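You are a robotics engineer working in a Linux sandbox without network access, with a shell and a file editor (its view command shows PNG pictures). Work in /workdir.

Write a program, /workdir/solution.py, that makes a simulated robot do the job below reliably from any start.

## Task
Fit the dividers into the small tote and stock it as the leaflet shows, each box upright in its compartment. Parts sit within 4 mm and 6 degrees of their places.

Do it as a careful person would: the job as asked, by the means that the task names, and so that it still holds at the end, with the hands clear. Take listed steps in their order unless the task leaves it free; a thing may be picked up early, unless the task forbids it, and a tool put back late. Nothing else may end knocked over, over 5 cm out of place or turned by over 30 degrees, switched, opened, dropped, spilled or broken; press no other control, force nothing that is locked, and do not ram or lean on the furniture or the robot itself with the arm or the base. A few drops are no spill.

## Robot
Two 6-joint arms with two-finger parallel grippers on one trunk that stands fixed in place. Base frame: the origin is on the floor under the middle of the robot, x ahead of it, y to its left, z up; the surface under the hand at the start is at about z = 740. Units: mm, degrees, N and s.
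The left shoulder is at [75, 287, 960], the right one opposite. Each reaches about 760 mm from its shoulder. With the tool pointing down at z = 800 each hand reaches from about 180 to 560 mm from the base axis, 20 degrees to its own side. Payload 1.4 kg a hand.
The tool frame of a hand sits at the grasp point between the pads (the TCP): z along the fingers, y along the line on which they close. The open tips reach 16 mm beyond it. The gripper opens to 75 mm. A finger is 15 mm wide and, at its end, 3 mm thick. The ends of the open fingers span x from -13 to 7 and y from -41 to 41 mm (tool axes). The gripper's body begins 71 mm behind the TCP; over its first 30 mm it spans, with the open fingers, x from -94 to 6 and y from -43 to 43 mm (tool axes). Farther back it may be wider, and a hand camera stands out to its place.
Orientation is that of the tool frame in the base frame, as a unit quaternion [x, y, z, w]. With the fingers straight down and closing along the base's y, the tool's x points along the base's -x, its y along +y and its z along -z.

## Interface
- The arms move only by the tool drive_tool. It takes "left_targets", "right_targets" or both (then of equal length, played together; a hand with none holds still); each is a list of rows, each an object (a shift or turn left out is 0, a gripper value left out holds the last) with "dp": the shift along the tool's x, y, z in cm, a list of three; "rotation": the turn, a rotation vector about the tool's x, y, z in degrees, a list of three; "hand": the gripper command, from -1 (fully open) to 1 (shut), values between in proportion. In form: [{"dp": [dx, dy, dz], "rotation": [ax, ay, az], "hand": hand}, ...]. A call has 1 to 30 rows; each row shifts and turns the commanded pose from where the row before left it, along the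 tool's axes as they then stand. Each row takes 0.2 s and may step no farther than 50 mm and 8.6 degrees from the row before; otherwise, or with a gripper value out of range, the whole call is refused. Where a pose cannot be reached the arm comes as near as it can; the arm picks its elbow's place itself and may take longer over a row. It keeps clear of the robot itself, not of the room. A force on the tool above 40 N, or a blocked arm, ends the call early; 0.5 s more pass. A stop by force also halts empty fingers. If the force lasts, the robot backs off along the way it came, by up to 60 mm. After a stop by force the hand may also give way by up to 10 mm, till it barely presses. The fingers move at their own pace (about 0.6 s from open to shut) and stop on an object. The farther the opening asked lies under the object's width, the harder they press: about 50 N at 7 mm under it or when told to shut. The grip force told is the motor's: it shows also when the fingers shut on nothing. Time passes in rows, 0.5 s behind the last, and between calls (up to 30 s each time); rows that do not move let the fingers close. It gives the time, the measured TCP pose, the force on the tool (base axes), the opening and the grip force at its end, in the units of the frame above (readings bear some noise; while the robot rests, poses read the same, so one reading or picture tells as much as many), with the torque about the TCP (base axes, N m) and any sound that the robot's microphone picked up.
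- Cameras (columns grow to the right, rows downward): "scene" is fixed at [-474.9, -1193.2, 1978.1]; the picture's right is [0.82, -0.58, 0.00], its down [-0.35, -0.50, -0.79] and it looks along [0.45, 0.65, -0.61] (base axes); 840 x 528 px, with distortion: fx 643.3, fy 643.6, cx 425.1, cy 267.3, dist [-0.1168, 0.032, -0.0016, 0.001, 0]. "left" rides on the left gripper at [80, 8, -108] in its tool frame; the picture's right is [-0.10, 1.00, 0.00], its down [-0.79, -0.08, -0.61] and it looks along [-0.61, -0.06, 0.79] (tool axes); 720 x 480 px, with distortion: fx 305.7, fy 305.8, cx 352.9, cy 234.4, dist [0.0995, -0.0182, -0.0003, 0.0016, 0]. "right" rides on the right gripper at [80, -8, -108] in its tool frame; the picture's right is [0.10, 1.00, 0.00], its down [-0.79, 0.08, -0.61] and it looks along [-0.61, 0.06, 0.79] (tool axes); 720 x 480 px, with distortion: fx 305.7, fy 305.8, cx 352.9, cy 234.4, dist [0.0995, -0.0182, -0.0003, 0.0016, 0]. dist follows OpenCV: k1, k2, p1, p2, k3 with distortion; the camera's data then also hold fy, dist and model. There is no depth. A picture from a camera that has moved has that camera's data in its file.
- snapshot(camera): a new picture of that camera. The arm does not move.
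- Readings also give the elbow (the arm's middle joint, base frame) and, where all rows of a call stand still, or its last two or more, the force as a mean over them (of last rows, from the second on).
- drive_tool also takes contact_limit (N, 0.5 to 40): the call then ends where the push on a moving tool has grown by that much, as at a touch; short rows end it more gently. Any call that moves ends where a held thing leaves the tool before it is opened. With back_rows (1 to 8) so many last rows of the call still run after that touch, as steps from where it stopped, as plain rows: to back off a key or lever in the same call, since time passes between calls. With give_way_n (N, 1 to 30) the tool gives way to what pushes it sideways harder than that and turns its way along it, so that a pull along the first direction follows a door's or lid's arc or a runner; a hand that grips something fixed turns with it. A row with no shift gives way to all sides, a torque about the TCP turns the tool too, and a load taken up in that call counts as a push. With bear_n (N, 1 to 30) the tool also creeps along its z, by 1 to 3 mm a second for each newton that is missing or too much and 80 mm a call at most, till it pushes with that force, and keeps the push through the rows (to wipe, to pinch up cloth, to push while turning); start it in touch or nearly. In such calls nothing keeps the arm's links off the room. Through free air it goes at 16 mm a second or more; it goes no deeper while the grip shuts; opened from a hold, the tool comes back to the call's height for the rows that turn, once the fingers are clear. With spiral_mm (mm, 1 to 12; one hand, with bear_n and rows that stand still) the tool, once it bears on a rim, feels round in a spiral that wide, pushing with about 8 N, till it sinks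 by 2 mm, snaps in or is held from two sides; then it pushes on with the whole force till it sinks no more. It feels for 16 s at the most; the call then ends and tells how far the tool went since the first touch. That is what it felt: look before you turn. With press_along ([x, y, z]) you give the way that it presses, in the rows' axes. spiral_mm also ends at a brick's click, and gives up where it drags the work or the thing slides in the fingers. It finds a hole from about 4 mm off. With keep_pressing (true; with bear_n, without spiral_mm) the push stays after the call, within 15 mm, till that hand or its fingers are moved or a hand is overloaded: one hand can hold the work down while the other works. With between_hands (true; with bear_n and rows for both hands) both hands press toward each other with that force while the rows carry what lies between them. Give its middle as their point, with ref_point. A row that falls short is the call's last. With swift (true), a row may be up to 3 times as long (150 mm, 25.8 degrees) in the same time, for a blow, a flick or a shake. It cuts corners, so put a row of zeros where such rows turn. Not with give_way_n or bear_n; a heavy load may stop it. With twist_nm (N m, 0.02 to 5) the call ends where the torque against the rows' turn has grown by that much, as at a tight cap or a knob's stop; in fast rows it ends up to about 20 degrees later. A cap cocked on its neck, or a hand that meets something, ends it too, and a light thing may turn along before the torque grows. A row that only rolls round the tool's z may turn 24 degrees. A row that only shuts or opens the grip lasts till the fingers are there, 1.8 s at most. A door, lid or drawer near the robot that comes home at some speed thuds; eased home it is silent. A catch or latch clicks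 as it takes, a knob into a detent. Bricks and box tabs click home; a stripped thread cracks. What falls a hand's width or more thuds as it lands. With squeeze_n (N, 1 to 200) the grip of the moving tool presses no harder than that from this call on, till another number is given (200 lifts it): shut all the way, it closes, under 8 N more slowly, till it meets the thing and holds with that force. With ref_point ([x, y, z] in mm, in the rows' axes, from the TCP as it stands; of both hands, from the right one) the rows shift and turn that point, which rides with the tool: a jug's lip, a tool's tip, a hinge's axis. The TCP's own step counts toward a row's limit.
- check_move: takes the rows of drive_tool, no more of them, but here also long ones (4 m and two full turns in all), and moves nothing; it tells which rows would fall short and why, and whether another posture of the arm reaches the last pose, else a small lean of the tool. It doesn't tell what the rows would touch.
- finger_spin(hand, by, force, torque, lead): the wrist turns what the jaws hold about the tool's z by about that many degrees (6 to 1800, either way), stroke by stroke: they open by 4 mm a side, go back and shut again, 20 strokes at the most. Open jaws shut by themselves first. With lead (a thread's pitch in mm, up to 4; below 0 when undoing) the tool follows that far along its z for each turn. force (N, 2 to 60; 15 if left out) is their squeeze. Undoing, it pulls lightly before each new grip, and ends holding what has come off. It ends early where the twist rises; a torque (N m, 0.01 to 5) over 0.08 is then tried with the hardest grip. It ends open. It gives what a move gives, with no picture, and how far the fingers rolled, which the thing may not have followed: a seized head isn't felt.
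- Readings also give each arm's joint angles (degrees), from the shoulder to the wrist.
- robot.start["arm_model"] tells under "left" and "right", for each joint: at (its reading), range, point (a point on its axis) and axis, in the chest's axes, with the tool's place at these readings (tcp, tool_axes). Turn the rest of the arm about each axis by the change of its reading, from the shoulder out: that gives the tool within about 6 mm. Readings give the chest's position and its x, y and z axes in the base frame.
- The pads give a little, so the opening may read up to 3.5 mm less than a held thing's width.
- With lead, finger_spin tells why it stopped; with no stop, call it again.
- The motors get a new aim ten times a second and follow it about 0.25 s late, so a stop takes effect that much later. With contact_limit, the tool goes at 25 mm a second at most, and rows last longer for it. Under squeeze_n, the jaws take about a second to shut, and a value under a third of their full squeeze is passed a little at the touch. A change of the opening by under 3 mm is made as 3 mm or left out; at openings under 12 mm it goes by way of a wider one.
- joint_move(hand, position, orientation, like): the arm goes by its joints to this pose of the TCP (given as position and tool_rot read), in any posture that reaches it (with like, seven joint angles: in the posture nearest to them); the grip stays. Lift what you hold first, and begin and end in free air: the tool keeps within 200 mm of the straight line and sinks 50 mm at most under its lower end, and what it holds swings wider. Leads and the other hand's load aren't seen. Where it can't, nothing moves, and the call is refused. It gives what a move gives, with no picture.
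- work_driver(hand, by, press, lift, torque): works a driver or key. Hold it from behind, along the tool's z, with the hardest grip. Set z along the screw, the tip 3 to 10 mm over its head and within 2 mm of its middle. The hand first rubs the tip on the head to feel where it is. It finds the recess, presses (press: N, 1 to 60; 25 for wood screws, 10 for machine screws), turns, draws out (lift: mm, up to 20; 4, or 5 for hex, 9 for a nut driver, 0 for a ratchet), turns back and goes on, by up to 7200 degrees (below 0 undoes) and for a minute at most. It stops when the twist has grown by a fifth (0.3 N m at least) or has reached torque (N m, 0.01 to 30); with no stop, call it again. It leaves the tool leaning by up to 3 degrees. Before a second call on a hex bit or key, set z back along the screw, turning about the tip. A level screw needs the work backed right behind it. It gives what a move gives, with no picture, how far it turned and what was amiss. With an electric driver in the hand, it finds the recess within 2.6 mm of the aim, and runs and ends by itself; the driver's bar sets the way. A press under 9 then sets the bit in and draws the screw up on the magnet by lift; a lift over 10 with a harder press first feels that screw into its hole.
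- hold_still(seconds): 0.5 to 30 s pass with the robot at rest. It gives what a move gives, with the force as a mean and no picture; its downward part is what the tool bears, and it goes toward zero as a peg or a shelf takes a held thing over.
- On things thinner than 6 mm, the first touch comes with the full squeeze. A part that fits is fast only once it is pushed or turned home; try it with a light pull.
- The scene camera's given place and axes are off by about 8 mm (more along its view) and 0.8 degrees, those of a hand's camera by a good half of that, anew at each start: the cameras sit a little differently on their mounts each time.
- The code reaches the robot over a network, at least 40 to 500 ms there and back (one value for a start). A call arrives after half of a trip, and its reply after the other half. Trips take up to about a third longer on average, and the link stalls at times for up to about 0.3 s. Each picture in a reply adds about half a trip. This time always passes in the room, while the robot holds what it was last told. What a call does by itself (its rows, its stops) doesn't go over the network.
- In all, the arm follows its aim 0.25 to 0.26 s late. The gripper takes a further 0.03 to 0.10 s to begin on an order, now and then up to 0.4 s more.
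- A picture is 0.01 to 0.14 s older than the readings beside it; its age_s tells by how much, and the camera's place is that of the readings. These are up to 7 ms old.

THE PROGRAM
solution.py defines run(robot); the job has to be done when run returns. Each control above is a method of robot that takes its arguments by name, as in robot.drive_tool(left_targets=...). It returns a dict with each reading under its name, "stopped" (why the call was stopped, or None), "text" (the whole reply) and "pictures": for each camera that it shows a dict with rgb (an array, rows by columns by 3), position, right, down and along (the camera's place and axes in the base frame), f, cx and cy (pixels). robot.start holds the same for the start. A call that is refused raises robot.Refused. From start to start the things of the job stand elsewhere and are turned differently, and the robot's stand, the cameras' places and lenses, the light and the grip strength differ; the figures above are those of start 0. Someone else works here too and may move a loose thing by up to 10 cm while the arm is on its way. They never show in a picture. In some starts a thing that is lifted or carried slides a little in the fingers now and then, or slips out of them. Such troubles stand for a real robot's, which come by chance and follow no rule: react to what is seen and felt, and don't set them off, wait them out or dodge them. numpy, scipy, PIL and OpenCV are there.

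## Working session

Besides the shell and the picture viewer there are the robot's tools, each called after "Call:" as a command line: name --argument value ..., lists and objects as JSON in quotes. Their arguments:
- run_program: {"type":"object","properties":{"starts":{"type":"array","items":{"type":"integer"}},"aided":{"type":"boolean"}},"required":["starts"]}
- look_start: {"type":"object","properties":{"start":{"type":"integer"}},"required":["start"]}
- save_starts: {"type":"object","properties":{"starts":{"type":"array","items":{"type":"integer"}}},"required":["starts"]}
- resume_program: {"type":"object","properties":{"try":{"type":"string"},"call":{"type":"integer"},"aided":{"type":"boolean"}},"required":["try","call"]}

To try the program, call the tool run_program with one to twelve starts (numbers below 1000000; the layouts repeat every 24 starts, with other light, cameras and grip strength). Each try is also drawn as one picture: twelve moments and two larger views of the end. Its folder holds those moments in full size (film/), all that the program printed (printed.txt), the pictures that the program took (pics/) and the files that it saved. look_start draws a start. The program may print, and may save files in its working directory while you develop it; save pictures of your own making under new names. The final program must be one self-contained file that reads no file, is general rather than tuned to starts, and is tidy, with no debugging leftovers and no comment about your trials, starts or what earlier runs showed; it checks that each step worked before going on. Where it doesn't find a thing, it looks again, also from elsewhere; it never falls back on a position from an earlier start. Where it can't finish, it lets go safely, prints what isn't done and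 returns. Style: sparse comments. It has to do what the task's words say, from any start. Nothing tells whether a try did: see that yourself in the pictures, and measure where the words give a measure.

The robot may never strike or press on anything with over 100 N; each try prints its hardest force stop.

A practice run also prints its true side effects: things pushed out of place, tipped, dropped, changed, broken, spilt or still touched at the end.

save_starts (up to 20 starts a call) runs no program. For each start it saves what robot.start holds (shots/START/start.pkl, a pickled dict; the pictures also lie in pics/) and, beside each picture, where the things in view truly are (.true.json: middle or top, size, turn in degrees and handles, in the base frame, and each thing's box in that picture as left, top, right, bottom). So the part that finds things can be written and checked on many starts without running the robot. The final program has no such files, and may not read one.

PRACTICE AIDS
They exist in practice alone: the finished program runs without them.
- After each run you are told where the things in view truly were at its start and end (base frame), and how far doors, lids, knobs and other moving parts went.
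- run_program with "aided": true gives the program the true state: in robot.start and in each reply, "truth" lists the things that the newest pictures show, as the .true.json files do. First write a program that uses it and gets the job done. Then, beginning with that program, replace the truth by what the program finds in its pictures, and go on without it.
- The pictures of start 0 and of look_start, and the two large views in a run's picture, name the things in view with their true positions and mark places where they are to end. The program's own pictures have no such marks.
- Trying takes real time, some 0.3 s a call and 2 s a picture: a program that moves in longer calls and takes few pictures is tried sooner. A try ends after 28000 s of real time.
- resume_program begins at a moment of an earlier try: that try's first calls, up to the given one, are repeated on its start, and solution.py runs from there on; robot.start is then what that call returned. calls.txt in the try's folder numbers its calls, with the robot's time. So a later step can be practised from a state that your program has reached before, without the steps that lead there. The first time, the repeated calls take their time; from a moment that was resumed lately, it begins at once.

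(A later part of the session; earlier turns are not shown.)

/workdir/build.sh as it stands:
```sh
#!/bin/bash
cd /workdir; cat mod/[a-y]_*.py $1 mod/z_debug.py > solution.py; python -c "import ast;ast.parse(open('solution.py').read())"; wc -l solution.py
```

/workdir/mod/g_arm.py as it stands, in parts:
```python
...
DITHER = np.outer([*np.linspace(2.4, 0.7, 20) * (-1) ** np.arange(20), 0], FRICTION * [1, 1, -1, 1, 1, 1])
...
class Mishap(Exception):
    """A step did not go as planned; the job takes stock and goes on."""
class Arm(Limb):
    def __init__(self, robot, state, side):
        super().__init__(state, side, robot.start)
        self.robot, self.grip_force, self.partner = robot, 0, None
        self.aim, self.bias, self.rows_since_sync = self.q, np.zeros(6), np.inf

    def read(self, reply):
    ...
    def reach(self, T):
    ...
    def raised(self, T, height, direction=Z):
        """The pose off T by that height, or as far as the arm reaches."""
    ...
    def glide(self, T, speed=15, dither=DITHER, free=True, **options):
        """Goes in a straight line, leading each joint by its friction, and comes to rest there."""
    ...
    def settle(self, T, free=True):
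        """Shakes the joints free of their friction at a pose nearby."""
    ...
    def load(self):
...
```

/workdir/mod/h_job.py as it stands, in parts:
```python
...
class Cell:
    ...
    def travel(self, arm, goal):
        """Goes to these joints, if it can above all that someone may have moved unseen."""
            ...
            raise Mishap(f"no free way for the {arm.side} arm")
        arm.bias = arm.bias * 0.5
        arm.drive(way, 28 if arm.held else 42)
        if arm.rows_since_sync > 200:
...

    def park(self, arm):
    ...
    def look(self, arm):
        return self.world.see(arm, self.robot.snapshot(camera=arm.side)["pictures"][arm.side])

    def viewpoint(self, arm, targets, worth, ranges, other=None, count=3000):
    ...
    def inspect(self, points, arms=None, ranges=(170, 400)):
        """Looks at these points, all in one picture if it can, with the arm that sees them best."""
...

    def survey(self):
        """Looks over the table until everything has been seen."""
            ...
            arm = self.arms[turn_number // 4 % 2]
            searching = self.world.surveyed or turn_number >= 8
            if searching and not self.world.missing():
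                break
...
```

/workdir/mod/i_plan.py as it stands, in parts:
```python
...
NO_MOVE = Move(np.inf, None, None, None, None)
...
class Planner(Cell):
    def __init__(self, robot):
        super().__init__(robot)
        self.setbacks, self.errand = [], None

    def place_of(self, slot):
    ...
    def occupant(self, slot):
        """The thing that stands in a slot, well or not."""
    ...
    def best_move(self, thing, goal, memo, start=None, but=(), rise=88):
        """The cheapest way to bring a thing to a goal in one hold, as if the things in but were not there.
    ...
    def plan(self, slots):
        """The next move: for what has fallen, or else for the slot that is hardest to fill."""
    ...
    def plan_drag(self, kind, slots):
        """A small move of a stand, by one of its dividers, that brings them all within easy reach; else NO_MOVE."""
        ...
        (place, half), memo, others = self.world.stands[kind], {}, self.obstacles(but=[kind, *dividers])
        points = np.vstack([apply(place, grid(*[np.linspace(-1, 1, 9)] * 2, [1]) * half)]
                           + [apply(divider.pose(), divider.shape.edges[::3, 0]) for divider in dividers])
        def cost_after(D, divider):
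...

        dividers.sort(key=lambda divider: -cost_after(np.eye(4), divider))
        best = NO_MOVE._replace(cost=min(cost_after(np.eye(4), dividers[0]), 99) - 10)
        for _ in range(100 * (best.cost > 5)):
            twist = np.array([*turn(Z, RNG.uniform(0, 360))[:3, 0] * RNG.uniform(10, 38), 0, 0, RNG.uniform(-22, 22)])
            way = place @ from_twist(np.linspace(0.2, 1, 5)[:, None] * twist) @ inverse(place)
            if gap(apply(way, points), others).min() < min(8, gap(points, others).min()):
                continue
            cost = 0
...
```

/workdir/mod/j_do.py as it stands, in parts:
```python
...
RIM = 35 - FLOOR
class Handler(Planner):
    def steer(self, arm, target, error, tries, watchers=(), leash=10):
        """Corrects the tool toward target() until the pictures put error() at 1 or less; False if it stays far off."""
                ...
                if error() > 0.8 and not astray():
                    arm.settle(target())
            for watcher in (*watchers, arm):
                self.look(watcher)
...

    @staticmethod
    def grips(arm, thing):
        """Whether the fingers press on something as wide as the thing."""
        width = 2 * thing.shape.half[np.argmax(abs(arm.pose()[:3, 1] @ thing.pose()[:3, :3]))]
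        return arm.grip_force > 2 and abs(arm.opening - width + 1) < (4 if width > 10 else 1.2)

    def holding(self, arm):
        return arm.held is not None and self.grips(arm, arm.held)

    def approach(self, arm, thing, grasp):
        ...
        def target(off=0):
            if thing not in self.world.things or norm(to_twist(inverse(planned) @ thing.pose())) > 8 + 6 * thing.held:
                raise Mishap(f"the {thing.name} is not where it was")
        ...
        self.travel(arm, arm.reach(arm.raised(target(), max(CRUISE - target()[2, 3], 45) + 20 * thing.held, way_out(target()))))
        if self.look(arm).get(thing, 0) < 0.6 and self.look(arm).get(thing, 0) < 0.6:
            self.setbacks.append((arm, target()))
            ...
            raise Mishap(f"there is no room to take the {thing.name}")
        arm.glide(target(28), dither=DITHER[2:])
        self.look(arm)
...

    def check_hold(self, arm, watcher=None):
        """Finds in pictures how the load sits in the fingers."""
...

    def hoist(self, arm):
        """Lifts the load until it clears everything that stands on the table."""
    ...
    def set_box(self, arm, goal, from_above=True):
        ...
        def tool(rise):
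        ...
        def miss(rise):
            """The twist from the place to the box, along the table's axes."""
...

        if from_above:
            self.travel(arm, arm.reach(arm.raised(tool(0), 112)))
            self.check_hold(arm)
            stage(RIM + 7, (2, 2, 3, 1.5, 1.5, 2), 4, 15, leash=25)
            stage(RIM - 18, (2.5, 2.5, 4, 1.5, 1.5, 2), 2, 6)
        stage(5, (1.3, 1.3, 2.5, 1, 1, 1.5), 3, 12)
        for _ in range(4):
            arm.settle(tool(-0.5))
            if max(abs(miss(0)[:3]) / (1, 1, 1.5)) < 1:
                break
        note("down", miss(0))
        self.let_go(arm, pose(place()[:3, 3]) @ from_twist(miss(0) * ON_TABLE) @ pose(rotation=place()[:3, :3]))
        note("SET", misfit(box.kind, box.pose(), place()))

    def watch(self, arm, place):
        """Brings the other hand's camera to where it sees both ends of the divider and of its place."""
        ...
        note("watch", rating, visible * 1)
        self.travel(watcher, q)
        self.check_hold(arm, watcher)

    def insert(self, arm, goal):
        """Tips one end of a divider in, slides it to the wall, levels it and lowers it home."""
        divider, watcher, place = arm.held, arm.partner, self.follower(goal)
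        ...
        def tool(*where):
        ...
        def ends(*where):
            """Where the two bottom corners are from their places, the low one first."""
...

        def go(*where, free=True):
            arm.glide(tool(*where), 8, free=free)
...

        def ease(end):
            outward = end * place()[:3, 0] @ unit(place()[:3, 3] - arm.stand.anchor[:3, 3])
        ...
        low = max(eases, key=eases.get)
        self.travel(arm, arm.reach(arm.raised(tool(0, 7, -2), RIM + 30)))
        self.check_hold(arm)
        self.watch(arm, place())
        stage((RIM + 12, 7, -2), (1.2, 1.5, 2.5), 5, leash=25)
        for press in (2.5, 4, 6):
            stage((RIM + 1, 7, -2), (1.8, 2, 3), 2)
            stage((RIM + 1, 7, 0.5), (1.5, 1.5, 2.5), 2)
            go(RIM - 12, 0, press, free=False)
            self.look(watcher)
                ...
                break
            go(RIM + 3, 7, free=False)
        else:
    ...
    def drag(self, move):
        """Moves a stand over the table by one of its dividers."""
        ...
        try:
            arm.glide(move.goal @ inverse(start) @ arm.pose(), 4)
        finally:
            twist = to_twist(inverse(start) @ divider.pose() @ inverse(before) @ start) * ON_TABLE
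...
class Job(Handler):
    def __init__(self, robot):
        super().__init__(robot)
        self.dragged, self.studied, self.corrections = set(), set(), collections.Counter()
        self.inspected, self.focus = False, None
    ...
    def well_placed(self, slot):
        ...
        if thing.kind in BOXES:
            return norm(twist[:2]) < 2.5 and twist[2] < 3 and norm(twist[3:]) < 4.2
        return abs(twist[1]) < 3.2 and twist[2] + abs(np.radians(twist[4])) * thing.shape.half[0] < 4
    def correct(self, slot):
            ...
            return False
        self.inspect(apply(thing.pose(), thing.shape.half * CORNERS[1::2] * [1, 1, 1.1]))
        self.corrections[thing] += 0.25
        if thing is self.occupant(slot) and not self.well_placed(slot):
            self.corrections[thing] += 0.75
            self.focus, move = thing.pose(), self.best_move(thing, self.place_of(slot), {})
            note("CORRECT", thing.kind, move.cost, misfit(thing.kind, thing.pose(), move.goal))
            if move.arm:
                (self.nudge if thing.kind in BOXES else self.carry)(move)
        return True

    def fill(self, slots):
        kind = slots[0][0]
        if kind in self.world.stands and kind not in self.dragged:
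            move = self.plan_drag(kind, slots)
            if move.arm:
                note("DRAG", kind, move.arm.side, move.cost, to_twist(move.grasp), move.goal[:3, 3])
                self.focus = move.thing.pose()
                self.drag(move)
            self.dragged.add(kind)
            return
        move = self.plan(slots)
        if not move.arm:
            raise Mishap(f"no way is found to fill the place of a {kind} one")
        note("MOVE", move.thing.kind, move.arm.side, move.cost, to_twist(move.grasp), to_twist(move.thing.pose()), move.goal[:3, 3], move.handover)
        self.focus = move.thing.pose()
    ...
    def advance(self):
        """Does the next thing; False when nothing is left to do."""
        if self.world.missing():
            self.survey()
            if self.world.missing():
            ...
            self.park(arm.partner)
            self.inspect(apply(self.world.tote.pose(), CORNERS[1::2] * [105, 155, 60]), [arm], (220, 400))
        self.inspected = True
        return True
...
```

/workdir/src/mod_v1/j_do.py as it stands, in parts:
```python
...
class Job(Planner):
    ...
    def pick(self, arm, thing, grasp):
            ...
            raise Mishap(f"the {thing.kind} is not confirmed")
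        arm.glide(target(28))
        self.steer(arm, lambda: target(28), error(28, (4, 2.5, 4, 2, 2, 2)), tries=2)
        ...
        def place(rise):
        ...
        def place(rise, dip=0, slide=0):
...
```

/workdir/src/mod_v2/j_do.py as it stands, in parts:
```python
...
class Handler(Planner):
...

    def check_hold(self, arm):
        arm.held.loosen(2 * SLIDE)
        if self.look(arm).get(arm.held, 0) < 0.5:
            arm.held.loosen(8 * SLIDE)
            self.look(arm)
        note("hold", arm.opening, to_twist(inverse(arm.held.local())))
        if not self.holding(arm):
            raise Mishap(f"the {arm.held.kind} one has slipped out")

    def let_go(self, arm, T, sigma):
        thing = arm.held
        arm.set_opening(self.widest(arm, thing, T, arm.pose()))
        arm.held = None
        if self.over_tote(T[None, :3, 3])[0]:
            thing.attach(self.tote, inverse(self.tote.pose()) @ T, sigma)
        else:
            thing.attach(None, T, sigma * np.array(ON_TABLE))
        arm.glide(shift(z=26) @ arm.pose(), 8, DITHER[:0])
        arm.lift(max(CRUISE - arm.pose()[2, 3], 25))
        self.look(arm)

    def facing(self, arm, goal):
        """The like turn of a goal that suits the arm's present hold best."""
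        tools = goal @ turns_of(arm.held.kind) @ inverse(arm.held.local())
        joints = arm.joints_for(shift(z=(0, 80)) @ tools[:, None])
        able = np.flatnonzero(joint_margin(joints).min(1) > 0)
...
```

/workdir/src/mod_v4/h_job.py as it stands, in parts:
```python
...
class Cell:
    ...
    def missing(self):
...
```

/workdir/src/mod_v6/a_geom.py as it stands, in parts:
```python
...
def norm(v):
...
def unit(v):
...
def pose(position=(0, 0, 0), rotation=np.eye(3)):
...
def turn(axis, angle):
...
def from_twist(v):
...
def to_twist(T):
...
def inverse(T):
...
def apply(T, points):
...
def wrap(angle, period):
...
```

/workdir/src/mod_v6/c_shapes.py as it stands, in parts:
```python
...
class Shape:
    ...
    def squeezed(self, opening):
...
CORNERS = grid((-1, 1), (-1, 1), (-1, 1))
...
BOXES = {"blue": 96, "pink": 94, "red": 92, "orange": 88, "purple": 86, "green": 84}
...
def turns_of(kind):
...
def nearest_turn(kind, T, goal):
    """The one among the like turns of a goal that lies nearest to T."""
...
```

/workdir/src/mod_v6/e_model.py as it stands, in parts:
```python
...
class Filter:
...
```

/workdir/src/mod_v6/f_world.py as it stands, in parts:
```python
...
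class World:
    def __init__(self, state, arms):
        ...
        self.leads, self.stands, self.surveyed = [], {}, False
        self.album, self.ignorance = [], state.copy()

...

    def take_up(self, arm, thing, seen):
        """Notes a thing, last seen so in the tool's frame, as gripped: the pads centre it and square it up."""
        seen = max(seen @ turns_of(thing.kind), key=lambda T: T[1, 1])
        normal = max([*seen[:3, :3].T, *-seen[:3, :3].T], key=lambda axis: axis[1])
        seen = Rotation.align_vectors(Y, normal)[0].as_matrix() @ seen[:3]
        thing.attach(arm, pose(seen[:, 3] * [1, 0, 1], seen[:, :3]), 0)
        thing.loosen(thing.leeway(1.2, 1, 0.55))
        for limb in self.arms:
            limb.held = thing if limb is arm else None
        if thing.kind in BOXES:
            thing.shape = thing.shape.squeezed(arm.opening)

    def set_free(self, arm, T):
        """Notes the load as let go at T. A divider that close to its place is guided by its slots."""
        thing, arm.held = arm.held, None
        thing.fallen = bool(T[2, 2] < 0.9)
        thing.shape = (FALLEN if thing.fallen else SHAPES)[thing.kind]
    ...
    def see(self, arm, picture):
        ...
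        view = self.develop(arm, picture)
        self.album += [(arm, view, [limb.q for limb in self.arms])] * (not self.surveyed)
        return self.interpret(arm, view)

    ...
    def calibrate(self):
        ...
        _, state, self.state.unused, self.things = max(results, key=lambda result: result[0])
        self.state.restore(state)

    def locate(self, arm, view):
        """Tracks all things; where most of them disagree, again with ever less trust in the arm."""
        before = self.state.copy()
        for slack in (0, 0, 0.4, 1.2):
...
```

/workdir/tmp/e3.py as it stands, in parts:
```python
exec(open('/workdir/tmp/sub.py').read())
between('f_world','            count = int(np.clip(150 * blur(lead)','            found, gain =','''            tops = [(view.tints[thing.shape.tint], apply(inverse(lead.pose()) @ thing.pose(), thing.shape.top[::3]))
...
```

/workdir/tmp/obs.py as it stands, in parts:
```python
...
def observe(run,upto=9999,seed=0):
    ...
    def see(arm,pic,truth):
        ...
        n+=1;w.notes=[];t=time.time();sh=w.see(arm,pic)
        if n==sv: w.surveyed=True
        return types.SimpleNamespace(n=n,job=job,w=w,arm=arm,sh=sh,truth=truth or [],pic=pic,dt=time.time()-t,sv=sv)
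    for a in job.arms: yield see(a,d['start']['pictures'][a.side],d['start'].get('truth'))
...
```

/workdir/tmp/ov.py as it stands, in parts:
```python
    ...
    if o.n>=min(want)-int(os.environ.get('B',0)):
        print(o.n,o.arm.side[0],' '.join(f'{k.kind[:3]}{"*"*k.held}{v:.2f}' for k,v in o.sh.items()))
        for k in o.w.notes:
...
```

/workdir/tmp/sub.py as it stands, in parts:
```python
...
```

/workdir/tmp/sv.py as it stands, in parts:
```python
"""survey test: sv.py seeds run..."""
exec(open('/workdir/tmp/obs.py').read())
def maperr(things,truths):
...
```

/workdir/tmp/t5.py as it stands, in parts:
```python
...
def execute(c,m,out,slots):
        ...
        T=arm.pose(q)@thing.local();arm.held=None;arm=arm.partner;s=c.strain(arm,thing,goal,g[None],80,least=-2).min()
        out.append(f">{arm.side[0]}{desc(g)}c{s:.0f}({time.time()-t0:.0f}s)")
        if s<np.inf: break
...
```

View /workdir/tmp/a.png

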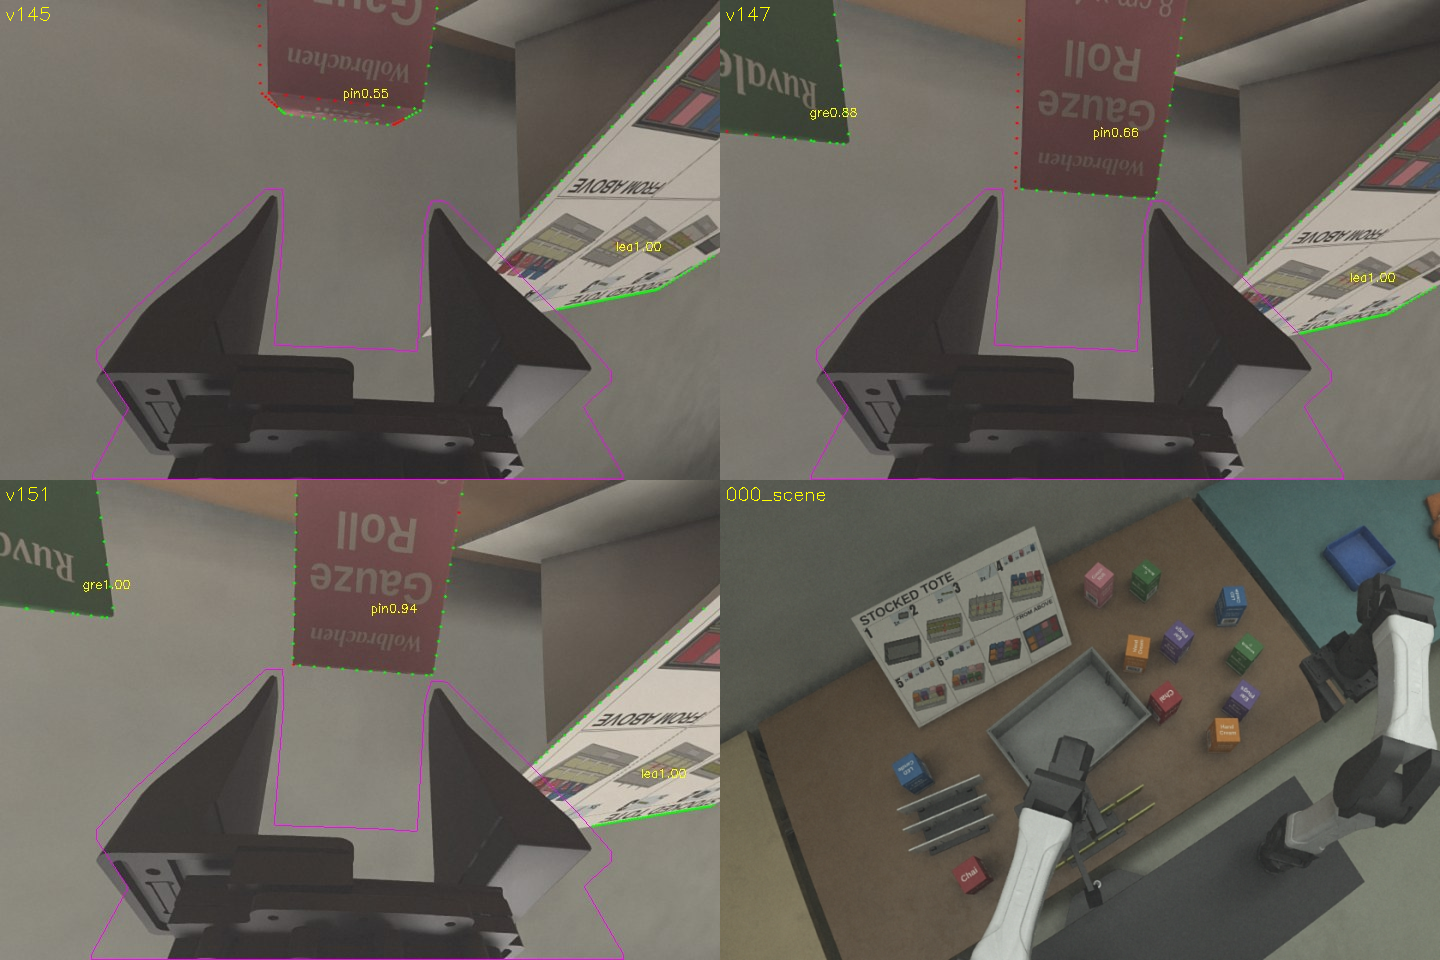

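```bash
cd /workdir && tail -30 runs/016_start19/log.txt | grep -v FINAL | cut -c1-160 | tail -8; python - <<'E'
exec(open('/workdir/tmp/sub.py').read())
# --- world
between('f_world','    def take_up(self, arm, thing, seen):','    def set_free','''    def take_up(self, arm, thing, seen):
        """Notes a thing, last seen so in the tool's frame, as gripped. The pads centre it and square it up,
        unless they have caught a box by its corners."""
        seen = max(seen @ turns_of(thing.kind), key=lambda T: T[1, 1])
        normal = max([*seen[:3, :3].T, *-seen[:3, :3].T], key=lambda axis: axis[1])
        squaring = Rotation.align_vectors(Y, normal)[0].as_rotvec(degrees=True)
        askew = max(45 - np.degrees(np.arccos(min(arm.opening / 73.5, 1))), 0) * (thing.kind in BOXES)
        seen = from_twist([0, 0, 0, *unit(squaring) * max(norm(squaring) - askew, 0)]) @ seen
        thing.attach(arm, pose(seen[:3, 3] * [1, 0, 1], seen[:3, :3]), askew / 3)
        thing.loosen(thing.leeway(1.2, 1, 0.55))
        for limb in self.arms:
            limb.held = thing if limb is arm else None
        if thing.kind in BOXES and not askew:
            thing.shape = thing.shape.squeezed(arm.opening)

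''')
sub('f_world','''        self.album += [(arm, view, [limb.q for limb in self.arms])] * (not self.surveyed)
''','''        if not self.calibrated:
            self.album.append((arm, view, [limb.q for limb in self.arms]))
''')
sub('f_world','self.album, self.ignorance = [], state.copy()','self.album, self.ignorance, self.calibrated = [], state.copy(), False')
sub('f_world','''        self.state.restore(state)

''','''        self.state.restore(state)
        self.album, self.calibrated = [], True
        note("CALIBRATED", self.ratings)

''')
# --- cell
sub('g_arm','self.robot, self.grip_force, self.partner = robot, 0, None','self.robot, self.grip_force, self.partner, self.sees = robot, 0, None, set()')
sub('h_job','''        arm.bias = arm.bias * 0.5
''','''        arm.bias, arm.sees = arm.bias * 0.5, set()
''')
sub('h_job','''        return self.world.see(arm, self.robot.snapshot(camera=arm.side)["pictures"][arm.side])
''','''        """Takes a picture, and returns the things that it shows where they are thought to be."""
        shares = self.world.see(arm, self.robot.snapshot(camera=arm.side)["pictures"][arm.side])
        arm.sees = {thing for thing, share in shares.items() if share > 0.6 - 0.05 * thing.held}
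        return arm.sees

    def in_view(self, thing):
        return any(thing in arm.sees for arm in self.arms)
''')
sub('h_job','''    def survey(self):''','''    def inspect_tote(self, arm):
        return self.inspect(apply(self.world.tote.pose(), CORNERS[1::2] * [105, 155, 60]), [arm], (220, 400))

    def survey(self):''')
sub('h_job','''            searching = self.world.surveyed or turn_number >= 8
''','''            if len(self.world.album) >= 10:
                self.world.calibrate()
            searching = self.world.calibrated
''')
# --- planner
sub('i_plan','self.setbacks, self.errand = [], None','self.setbacks, self.errand, self.first_stands = [], None, {}')
sub('i_plan','''            if gap(apply(way, points), others).min() < min(8, gap(points, others).min()):
''','''            total = to_twist(inverse(first) @ way[-1] @ place)
            if norm(total[:3]) > 40 or abs(total[5]) > 24 or gap(apply(way, points), others).min() < min(8, gap(points, others).min()):
''')
sub('i_plan','''        points = np.vstack([apply(place, grid''','''        first = nearest_turn(kind, place, self.first_stands.setdefault(kind, place))
        points = np.vstack([apply(place, grid''')
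sub('i_plan','''        dividers.sort(key=lambda divider: -cost_after(np.eye(4), divider))
        best = NO_MOVE._replace(cost=min(cost_after(np.eye(4), dividers[0]), 99) - 10)
''','''        dividers.sort(key=lambda divider: -cost_after(np.eye(4), divider))
        best = NO_MOVE._replace(cost=min(cost_after(np.eye(4), dividers[0]), 99) - 10 if dividers else 0)
''')
# --- handler
sub('j_do','def steer(self, arm, target, error, tries, watchers=(), leash=10):','def steer(self, arm, target, error, tries, watchers=(), leash=10, free=True):')
sub('j_do','''                    arm.settle(target())
''','''                    arm.settle(target(), free)
''')
between('j_do','    @staticmethod\n    def grips','    def holding','''    @staticmethod
    def grips(arm, thing):
        """Whether the fingers press on something as wide as the thing."""
        facing = abs(arm.pose()[:3, 1] @ thing.pose()[:3, :3])
        width = 2 * thing.shape.half[np.argmax(facing)]
        widest = 2 * thing.shape.half @ facing if thing.kind in BOXES else width
        return arm.grip_force > 2 and (width - 5 < arm.opening < widest + 3 if width > 10 else 0.8 < arm.opening < 3.2)

''')
sub('j_do','> 8 + 6 * thing.held:','> 8 + 17 * thing.held:')
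sub('j_do','if self.look(arm).get(thing, 0) < 0.6 and self.look(arm).get(thing, 0) < 0.6:','if thing not in self.look(arm) and thing not in self.look(arm):')
sub('j_do','arm.glide(target(28), dither=DITHER[2:])','arm.glide(target(28))')
between('j_do','    def check_hold','    def hoist','''    def check_hold(self, arm):
        """Finds in pictures how the load sits in the fingers; the other hand's camera helps out if need be."""
        thing = arm.held
        for slack, helped in (((1.5, 1.5, 0.15), False), ((3, 3, 0.3), False), ((0, 0, 0), True), ((8, 8, 5), True)):
            if not self.holding(arm):
                break
            thing.loosen(thing.leeway(*slack))
            seen = thing in (self.inspect(thing.corners(), [arm.partner]) if helped else self.look(arm))
            note("hold", arm.opening, to_twist(inverse(thing.local())), helped)
            if helped:
                self.park(arm.partner)
            if seen:
                return
        raise Mishap(f"the {thing.name} has slipped")

    def check_tote(self, arm):
        """Makes sure of the tote before a load goes down into it."""
        if not self.in_view(self.world.tote):
            before, seen = self.world.tote.pose(), self.inspect_tote(arm.partner)
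            note("CHECK tote", self.world.tote in seen)
            self.park(arm.partner)
            if self.world.tote not in seen or norm(to_twist(inverse(before) @ self.world.tote.pose())) > 6:
                raise Mishap("the tote is not where it was")

''')
between('j_do','''        if from_above:
''','''        note("down", miss(0))''','''        if from_above:
            self.travel(arm, arm.reach(arm.raised(tool(RIM + 14), 32)))
            self.check_hold(arm)
            if self.world.over_tote(goal[:3, 3]):
                self.check_tote(arm)
            stage(RIM + 7, (2, 2, 3, 1.5, 1.5, 2), 4, 15, leash=25)
            if self.world.over_tote(goal[:3, 3]):
                self.check_tote(arm)
            stage(RIM - 18, (2.5, 2.5, 4, 1.5, 1.5, 2), 2, 6)
        stage(5, (1.1, 1.3, 2, 1, 1, 1.5), 3, 12)
        for depth in (1, 2, 3.5):
            arm.settle(tool(-depth), free=False)
            if miss(0)[2] < 0.7:
                break
''')
sub('j_do','''        self.travel(watcher, q)
        self.check_hold(arm, watcher)
''','''        self.travel(watcher, q)
        divider.loosen(divider.leeway(1, 1, 0.15))
        if divider not in self.look(watcher) and divider not in self.look(watcher):
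            raise Mishap(f"the {divider.name} is not seen over the tote")
''')
between('j_do','        def go(*where, free=True):','        def ease(end):','''        def go(*where, free=False):
            arm.glide(tool(*where), 8, free=free)
            self.world.tote.loosen((0.7, 0.7, 0, 0, 0, 0.3))
            divider.loosen((0.4, 0.2, 0.4, 0.2, 0.4, 0.1))

        def stage(where, tolerance, tries, free=False):
            go(*where, free=free)
            arrived = self.steer(arm, lambda: tool(*where), lambda: (abs(ends(*where)) / tolerance).max(),
                                 tries, [watcher], 25 if free else 11, free)
            note("ends", where, ends(*where).ravel())
            if not arrived or not self.in_view(self.world.tote):
                raise Mishap(f"the {divider.name} does not go into its slots")

''')
sub('j_do','''        self.travel(arm, arm.reach(arm.raised(tool(0, 7, -2), RIM + 30)))
        self.check_hold(arm)
        self.watch(arm, place())
        stage((RIM + 12, 7, -2), (1.2, 1.5, 2.5), 5, leash=25)
''','''        self.travel(arm, arm.reach(arm.raised(tool(RIM + 12, 7, -2), 18)))
        self.check_hold(arm)
        self.check_tote(arm)
        self.watch(arm, place())
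        stage((RIM + 12, 7, -2), (1.2, 1.5, 2.5), 5, free=True)
''')
sub('j_do','go(RIM - 12, 0, press, free=False)','go(RIM - 12, 0, press)')
sub('j_do','go(RIM + 3, 7, free=False)','go(RIM + 3, 7)')
sub('j_do','''            arm.glide(move.goal @ inverse(start) @ arm.pose(), 4)
''','''            goal = move.goal @ inverse(start) @ arm.pose()
            arm.glide(goal, 4)
            arm.settle(goal)
''')
# --- job
sub('j_do','self.dragged, self.studied, self.corrections = set(), set(), collections.Counter()','self.drags, self.corrections, self.studied = collections.Counter(), collections.Counter(), set()')
sub('j_do','return norm(twist[:2]) < 2.5 and twist[2] < 3 and norm(twist[3:]) < 4.2','return norm(twist[:2]) < 2.9 and twist[2] < 3 and norm(twist[3:]) < 4.5')
between('j_do','''        self.inspect(apply(thing.pose(), thing.shape.half * CORNERS[1::2]''','''        move = self.plan(slots)''','''        self.corrections[thing] += 0.25
        for arm in sorted(self.arms, key=lambda arm: arm.sign * thing.pose()[1, 3]):
            self.park(arm.partner)
            self.inspect(apply(thing.pose(), thing.shape.half * CORNERS[1::2] * [1, 1, 1.1]), [arm])
            if thing is not self.occupant(slot) or self.well_placed(slot):
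                return True
        self.corrections[thing] += 0.75
        self.focus, move = thing.pose(), self.best_move(thing, self.place_of(slot), {})
        note("CORRECT", thing.kind, move.cost, misfit(thing.kind, thing.pose(), move.goal))
        if move.arm:
            (self.nudge if thing.kind in BOXES else self.carry)(move)
        return True

    def fill(self, slots):
        kind = slots[0][0]
        move = self.plan_drag(kind, slots) if kind in self.world.stands and self.drags[kind] < 3 else NO_MOVE
        if move.arm:
            note("DRAG", kind, move.arm.side, move.cost, to_twist(move.grasp), move.goal[:3, 3])
            self.focus = move.thing.pose()
            self.drag(move)
            self.drags[kind] += 1
            return
''')
sub('j_do','''            self.inspect(apply(self.world.tote.pose(), CORNERS[1::2] * [105, 155, 60]), [arm], (220, 400))
''','''            self.inspect_tote(arm)
''')
sub('j_do','''        if self.world.missing():
            self.survey()''','''        if self.world.missing() or not self.world.surveyed:
            self.survey()''')
E
sed -n '/def survey/,$p' mod/h_job.py; ./build.sh
```

```text
[347] MOVE pink right 89.39 [-16.17  -5.25  35.56 -17.1  107.98  12.2 ] [ 765.55 -332.29  787.      0.     -0.    -52.17] [ 440. -200.  787.] False
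[348]   see r 0.7 lea0.89 pin0.32
[348]         review pink 0.32 0.3 66 0.32 0.3 [-0. -0.  0.  0.  0. -0.] False
[348]         review pink 0.32 0.3 66 0.32 0.3 [-0. -0.  0.  0.  0. -0.] False
[349]   see r 0.7 lea0.86 pin0.44
[349]         review pink 0.44 0.38 66 0.44 0.38 [-0. -0. -0.  0.  0.  0.] False
[349]         review pink 0.44 0.38 66 0.44 0.38 [-0. -0. -0.  0.  0.  0.] False
[349] MISHAP the pink box is not seen at its place
    def survey(self):
        """Looks over the table until everything has been seen."""
        spots = grid(range(180, 830, 45), range(-680, 580, 45), [830])
        unseen = np.ones(len(spots))

        def in_range(eyes):
            return norm(spots - eyes[:, None]) < np.minimum(500, 1.7 * (eyes[:, 2:] - 830))

        for turn_number in range(30):
            arm = self.arms[turn_number // 4 % 2]
            if len(self.world.album) >= 10:
                self.world.calibrate()
            searching = self.world.calibrated
            if searching and not self.world.missing():
                break
            self.park(arm.partner)
            leads = [lead for lead in self.world.leads if lead[0] in self.world.missing()]
            if searching and turn_number % 2 == 0 and leads:
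                kind, T = leads[-1 - turn_number // 2 % len(leads)]
                self.inspect(apply(T, 1.15 * SHAPES[kind].top), ranges=(220, 450))
                continue

            def worth(eyes, visible):
                return (visible * in_range(eyes)) @ unseen

            q, _, visible = self.viewpoint(arm, spots, worth, (260, 420))
            self.travel(arm, q)
            self.look(arm)
            unseen[visible & in_range(arm.camera.pose()[None, :3, 3])[0]] *= 0.3
        self.world.surveyed = True


2284 solution.py
```

```bash
cd /workdir && python - <<'E'
import pickle
d=pickle.load(open('/workdir/runs/016_start19/log.pkl','rb'))
for name,k,r in d['calls'][-8:]:
    print(name,{a:(b if not isinstance(b,list) else len(b)) for a,b in k.items()},r.get('right_position'),r.get('left_position'),r.get('stopped'))
E
cat runs/016_start19/printed.txt | tail -5; ls runs/016_start19 | grep -v "^v"; cat tmp/lib.py
```

```text
snapshot {'camera': 'right'} None None None
drive_tool {'right_targets': 16} [627.3, -375.2, 926.6] [258.2, 439.1, 1022.6] None
snapshot {'camera': 'right'} None None None
drive_tool {'right_targets': 2} [627.2, -374.9, 926.4] [258.2, 439.1, 1022.6] None
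drive_tool {'right_targets': 18} [761.2, -328.2, 858.7] [258.3, 439.0, 1022.6] None
snapshot {'camera': 'right'} None None None
snapshot {'camera': 'right'} None None None
drive_tool {'right_targets': 16} [260.9, -441.2, 1025.5] [258.2, 439.0, 1022.6] None
the pink box is not seen at its place
the pink box is not seen at its place
the pink box is not seen at its place
Not in place: blue, blue, pink, red, orange, purple, red, orange, purple, green, green
pictures 349 calls 787 sim 1761.3 real 1306
calls.txt
film
film.png
log.pkl
log.txt
pics
printed.txt
solution.py
import glob,pickle,time,sys,json
exec(''.join(open(f).read() for f in sorted(glob.glob('/workdir/mod/[a-y]_*.py'))))
np.set_printoptions(precision=2,suppress=True,linewidth=220)
NAMES={'small tote':'tote','long divider':'long','short divider':'short','candle bulb box':'blue','gauze box':'pink','loose tea box':'red','hand cream box':'orange','ear plug box':'purple','small battery box':'green'}
def overlay(world,arm,view,ag,sc=1):
    im=np.clip(view.rgb,0,255).astype(np.uint8);im=cv2.resize(im,None,fx=sc,fy=sc,interpolation=cv2.INTER_CUBIC)
    cs,_=cv2.findContours(cv2.resize(view.covered.astype(np.uint8),None,fx=sc,fy=sc,interpolation=0),cv2.RETR_LIST,cv2.CHAIN_APPROX_NONE);cv2.drawContours(im,cs,-1,(255,0,255),1)
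    for t,e in world.in_sight(arm,view,list(world.things)+[t for t in ag if t not in world.things and t.kind=='fingers']).items():
        T=inverse(arm.camera.pose())@t.pose();uv=view.lens.pixels(apply(T,e[:,0]));o=view.edge_offsets(T,e,2)[0]
        for p,k in zip(uv,o): cv2.circle(im,tuple((((p+.5)*sc-.5)*16).round().astype(int)),12,(0,255,0) if abs(k)<.9 else (255,0,0),-1,cv2.LINE_AA,4)
        cv2.putText(im,f"{t.kind[:3]}{ag.get(t,-1):.2f}",tuple((uv.mean(0)*sc).astype(int)),0,.4,(255,255,0))
    return im
def montage(ims,cols,f='/workdir/tmp/a.png',sc=1):
    ims=[cv2.resize(i,None,fx=sc,fy=sc,interpolation=cv2.INTER_AREA) for i in ims]
    while len(ims)%cols: ims.append(ims[0]*0)
    cv2.imwrite(f,np.vstack([np.hstack(ims[i:i+cols]) for i in range(0,len(ims),cols)])[...,::-1])
def compare(world,truth):
    out=[];A=[];B=[]
    for t in world.things:
        c=[u for u in truth if NAMES.get(u['name'])==t.kind]
        T=t.pose()
        if not c: out.append((t.kind,T[:3,3].round().tolist()));continue
        u=min(c,key=lambda u:norm(T[:2,3]-u['centre'][:2]));out.append((t.kind,(T[:3,3]-u['centre']).round(1).tolist(),round(float(wrap(heading(T)-u['yaw'],90)),1)))
    return out
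```

```bash
cd /workdir && python - <<'E'
exec(open('/workdir/tmp/sub.py').read())
sub('j_do','''        if thing not in self.look(arm) and thing not in self.look(arm):
            self.setbacks.append((arm, target()))
''','''        if not self.find(arm, thing):
            self.setbacks.append((arm, target()))
''')
sub('j_do','''        if divider not in self.look(watcher) and divider not in self.look(watcher):
''','''        if not self.find(watcher, divider):
''')
sub('h_job','''    def in_view(self, thing):''','''    def find(self, arm, thing):
        """Looks for a thing where it should be; if it is not seen, again with less trust in it and in the arm."""
        for slack in (0.3, 0.8, 0):
            if thing in self.look(arm):
                return True
            arm.doubt(slack)
            if thing in self.world.things:
                thing.loosen(thing.leeway(6 * slack, 6 * slack))
        return False

    def in_view(self, thing):''')
sub('/workdir/tmp/obs.py','''        if n==sv: w.surveyed=True
''','''        if n==10: w.calibrate()
        if n==sv: w.surveyed=True
''')
E
cat > tmp/ob2.py <<'E'
"""ob2.py run... : observer over whole runs"""
exec(open('/workdir/tmp/obs.py').read())
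np.set_printoptions(precision=1,suppress=True,linewidth=220)
for run in sys.argv[1:]:
    f=open(f'/workdir/tmp/ob_{run}.txt','w');t0=time.time();bad=[]
    for o in observe(run):
        e=errors(o);w=o.w
        print(o.n,o.arm.side[0],' '.join(f'{k.kind[:3]}{"*"*k.held}{v:.2f}'+(str(e[k].round().astype(int).tolist()).replace(' ','') if k in e and norm(e[k])>7 else '') for k,v in o.sh.items()),file=f)
        for k in w.notes:
            if k[0] in('locate','forget') or k[0]=='review' and k[-1] or k[0]=='new' and k[-1]: print('        ',*k,file=f)
        if o.truth: last=o.truth
        f.flush()
    tote=[t for t in last if 'tote' in t['name']][0];T=pose(tote['centre'])@turn(Z,wrap(tote['yaw']-90,180));out=[]
    for t in w.things:
        if t.rides:
            p=t.local()[:3,3];c=[apply(inverse(T),np.array([u['centre']]))[0] for u in last if NAMES.get(u['name'])==t.kind]
            if c: out.append(f"{t.kind[:2]}{(p-min(c,key=lambda u:norm(u-p)))[:2]}")
    print(run,w.ratings,f'{time.time()-t0:.0f}s',*out,flush=True)
E
(python tmp/ob2.py 016_start19 016_start4 > tmp/o1.txt 2>&1 &  python tmp/ob2.py 016_start2 016_start9 > tmp/o2.txt 2>&1; wait; cat tmp/o1.txt tmp/o2.txt)
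```

```text
Still running in the background as job /tmp/bash_jobs.1000/fefd498badfb (pid 6356).
```

```bash
cd /workdir && cat tmp/o1.txt tmp/o2.txt; for r in 19 4 2 9; do echo $r $(grep -c locate tmp/ob_016_start$r.txt) $(grep -c forget tmp/ob_016_start$r.txt) $(grep -c review tmp/ob_016_start$r.txt) $(grep -c new tmp/ob_016_start$r.txt); done; awk '/^311 /,0' tmp/ob_016_start19.txt | cut -c1-170 | head -90
```

```text
016_start19 [1245, 1272, 1136, 1178] 327s sh[ 0.3 -1.1] lo[ 1.1 -1.9] lo[ 1.4 -0.8] sh[ 1.2 -0.3] sh[ 1.4 -0.4]
016_start4 [1762, 1590, 1827, 1389] 479s or[-0. -1.] pi[ 0.9 -1.3] re[ 1.  -2.3] sh[ 0.2 -1.2] lo[ 0.6 -1.1] bl[-0.  -0.5] sh[ 0.1 -0.5] lo[-0.3 -0.7] re[ 1.4 -1.1] pu[-0.1 -1.6] pu[ 1.  -0.7] or[ 0.2 -1.1] gr[ 0.8 71.5] gr[ 1.  -2.3] sh[ 3.2 -1.2] bl[ 1.1 -0.9]
016_start2 [1321, 955, 1218, 1325] 466s pi[2.6 1.5] pu[-0.5  0.3] pu[0.9 0.3] re[3.3 0.9] lo[ 0.5 -0.3] lo[1.1 0.4] sh[0.5 1. ] bl[0.8 1.5] sh[1.2 0.3] bl[0.6 0.9] sh[ 0.5 -0.1] or[ 0.1 -0.1] re[ 2.2 -0.1]
016_start9 [1282, 1260, 1194, 1268] 330s gr[ 1.3 74.1] or[1.  0.5] lo[0.3 0.9] lo[0.6 0.5] pu[0.7 0.6] bl[1.1 0.2] sh[0.3 1. ] re[ 1.4 -0. ] re[1.  0.4] pi[1.2 1. ] sh[-0.   0.6] bl[0.3 1. ] pu[0.7 0.8] or[ 0.1 -0. ] gr[0.9 0.4] sh[0.9 0.5]
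19 1 0 40 70
4 1 0 55 76
2 14 0 96 70
9 2 2 35 69
311 r sho0.73[4,15,0] lon0.94[2,16,0] lon0.96[2,15,0] tot0.81[1,16,0] pur0.96[7,10,0] sho0.80[2,16,0] sho0.56[0,16,0] lea1.00 blu0.92[-8,13,0] red0.48[-6,20,0]
312 r pin0.72[14,20,0] lea1.00
313 r pin0.73[14,20,0] lea1.00
314 r pur0.76[11,13,0] blu0.60[15,14,0] pin0.87[14,20,0] pur0.42[8,10,0] gre0.86[343,301,0] ora0.98[10,15,0] lea1.00
         review green 0.21 0.05 85 0.86 0.75 [-15.4 -25.6   0.    0.    0.  -17.1] True True
315 r pur1.00[11,14,0] blu0.99[15,14,0] pin0.72[14,20,0] red0.69[16,10,0]
316 r pur1.00[11,14,0] blu1.00[15,14,0] pin0.68[14,20,0] red0.69[16,10,0]
317 r pur0.80[11,14,0] blu0.77[14,14,0] pin0.45[14,20,0] ora0.82[8,9,0] red0.94[15,11,0]
318 r pur0.81[11,14,0] blu0.94[14,14,0] red0.77[15,11,0] ora0.21[9,15,0] gre1.00[14,7,0]
319 r pur0.81[11,14,0] blu0.94[14,14,0] red0.94[15,11,0]
320 r pur0.81[11,14,0] blu0.95[14,14,0]
321 r pur0.81[11,14,0] blu0.96[14,14,0]
322 r pur0.82[11,14,0] blu*0.98[14,14,2] ora0.93[8,9,0] red0.97[15,11,0] ora0.58[9,15,0]
323 r blu*0.95[5,7,0] sho0.99[4,16,0] lon0.99[2,16,0] lon0.97[3,15,0] tot0.94[1,17,0] pur0.97[8,10,0] sho0.99[2,16,0] sho0.92[0,16,0]
324 r blu*0.98[5,7,0] sho1.00[4,16,0] lon1.00[2,16,0] lon0.98[3,15,0] tot0.91[1,17,0] pur0.57[8,10,0] sho1.00[2,16,0]
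325 r blu*0.95[6,7,0] sho1.00[4,16,0] lon1.00[2,16,0] lon0.97[3,15,0] tot0.92[1,17,0] pur0.50[8,10,0] sho1.00[2,16,0]
326 r blu*0.98[5,7,0] sho1.00[4,16,0] lon1.00[2,16,0] lon0.98[3,15,0] tot0.95[1,17,0] sho1.00[2,16,0] pur0.25[8,10,0]
327 r blu*0.98[5,7,0] sho1.00[4,16,0] lon0.95[3,15,0] tot0.98[1,17,0]
328 r blu*0.98[5,7,-1] sho1.00[4,16,0] lon0.97[3,15,0] tot0.99[1,17,0]
329 r blu0.05[20,7,4] sho0.98[4,16,0] lon1.00[2,16,0] lon1.00[3,15,0] tot0.91[1,17,0] sho1.00[3,16,0] pur0.11[8,10,0]
330 r pin0.86[14,19,0] lea1.00
331 r pin0.85[14,19,0] lea1.00
332 r pur0.67[11,14,0] pin0.79[14,20,0] gre0.80[343,301,0] ora0.96[9,15,0] lea0.90
333 r pin0.78[14,20,0] lea1.00
334 r pin0.57[14,20,0] lea1.00
335 r pin0.73[14,20,0] lea1.00
336 r pin0.80[14,20,0] lea1.00
337 r pur0.89[11,14,0] pin0.71[13,20,0] gre0.69[343,302,0] ora0.72[10,15,0] lea1.00
338 r pin0.74[14,20,0] lea1.00
339 r pin0.74[14,20,0] lea1.00
340 r pur0.29[11,14,0] pin0.78[14,20,0] gre0.88[343,301,0] ora0.69[9,15,0] lea1.00
341 r pin0.73[13,20,0] lea1.00
342 r pin0.71[13,20,0] lea1.00
343 r pur1.00[11,14,0] pin0.66[14,20,0] red0.59[15,11,0] gre0.95[343,302,0] lea1.00
344 r pur0.79[11,14,0] pin0.71[14,20,0] gre0.95[343,302,0] ora0.95[9,15,0] lea1.00
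345 r pin0.64[14,20,0] lea1.00
346 r pin0.64[14,20,0] lea1.00
347 r pur1.00[11,14,0] pin0.77[14,20,0] red0.85[15,10,0] lea1.00
348 r pin0.70[14,20,0] lea1.00
349 r pin0.71[14,21,0] lea1.00
```

```bash
cd /workdir && ./build.sh && cp -r mod src/mod_v7
```

```text
2294 solution.py
```

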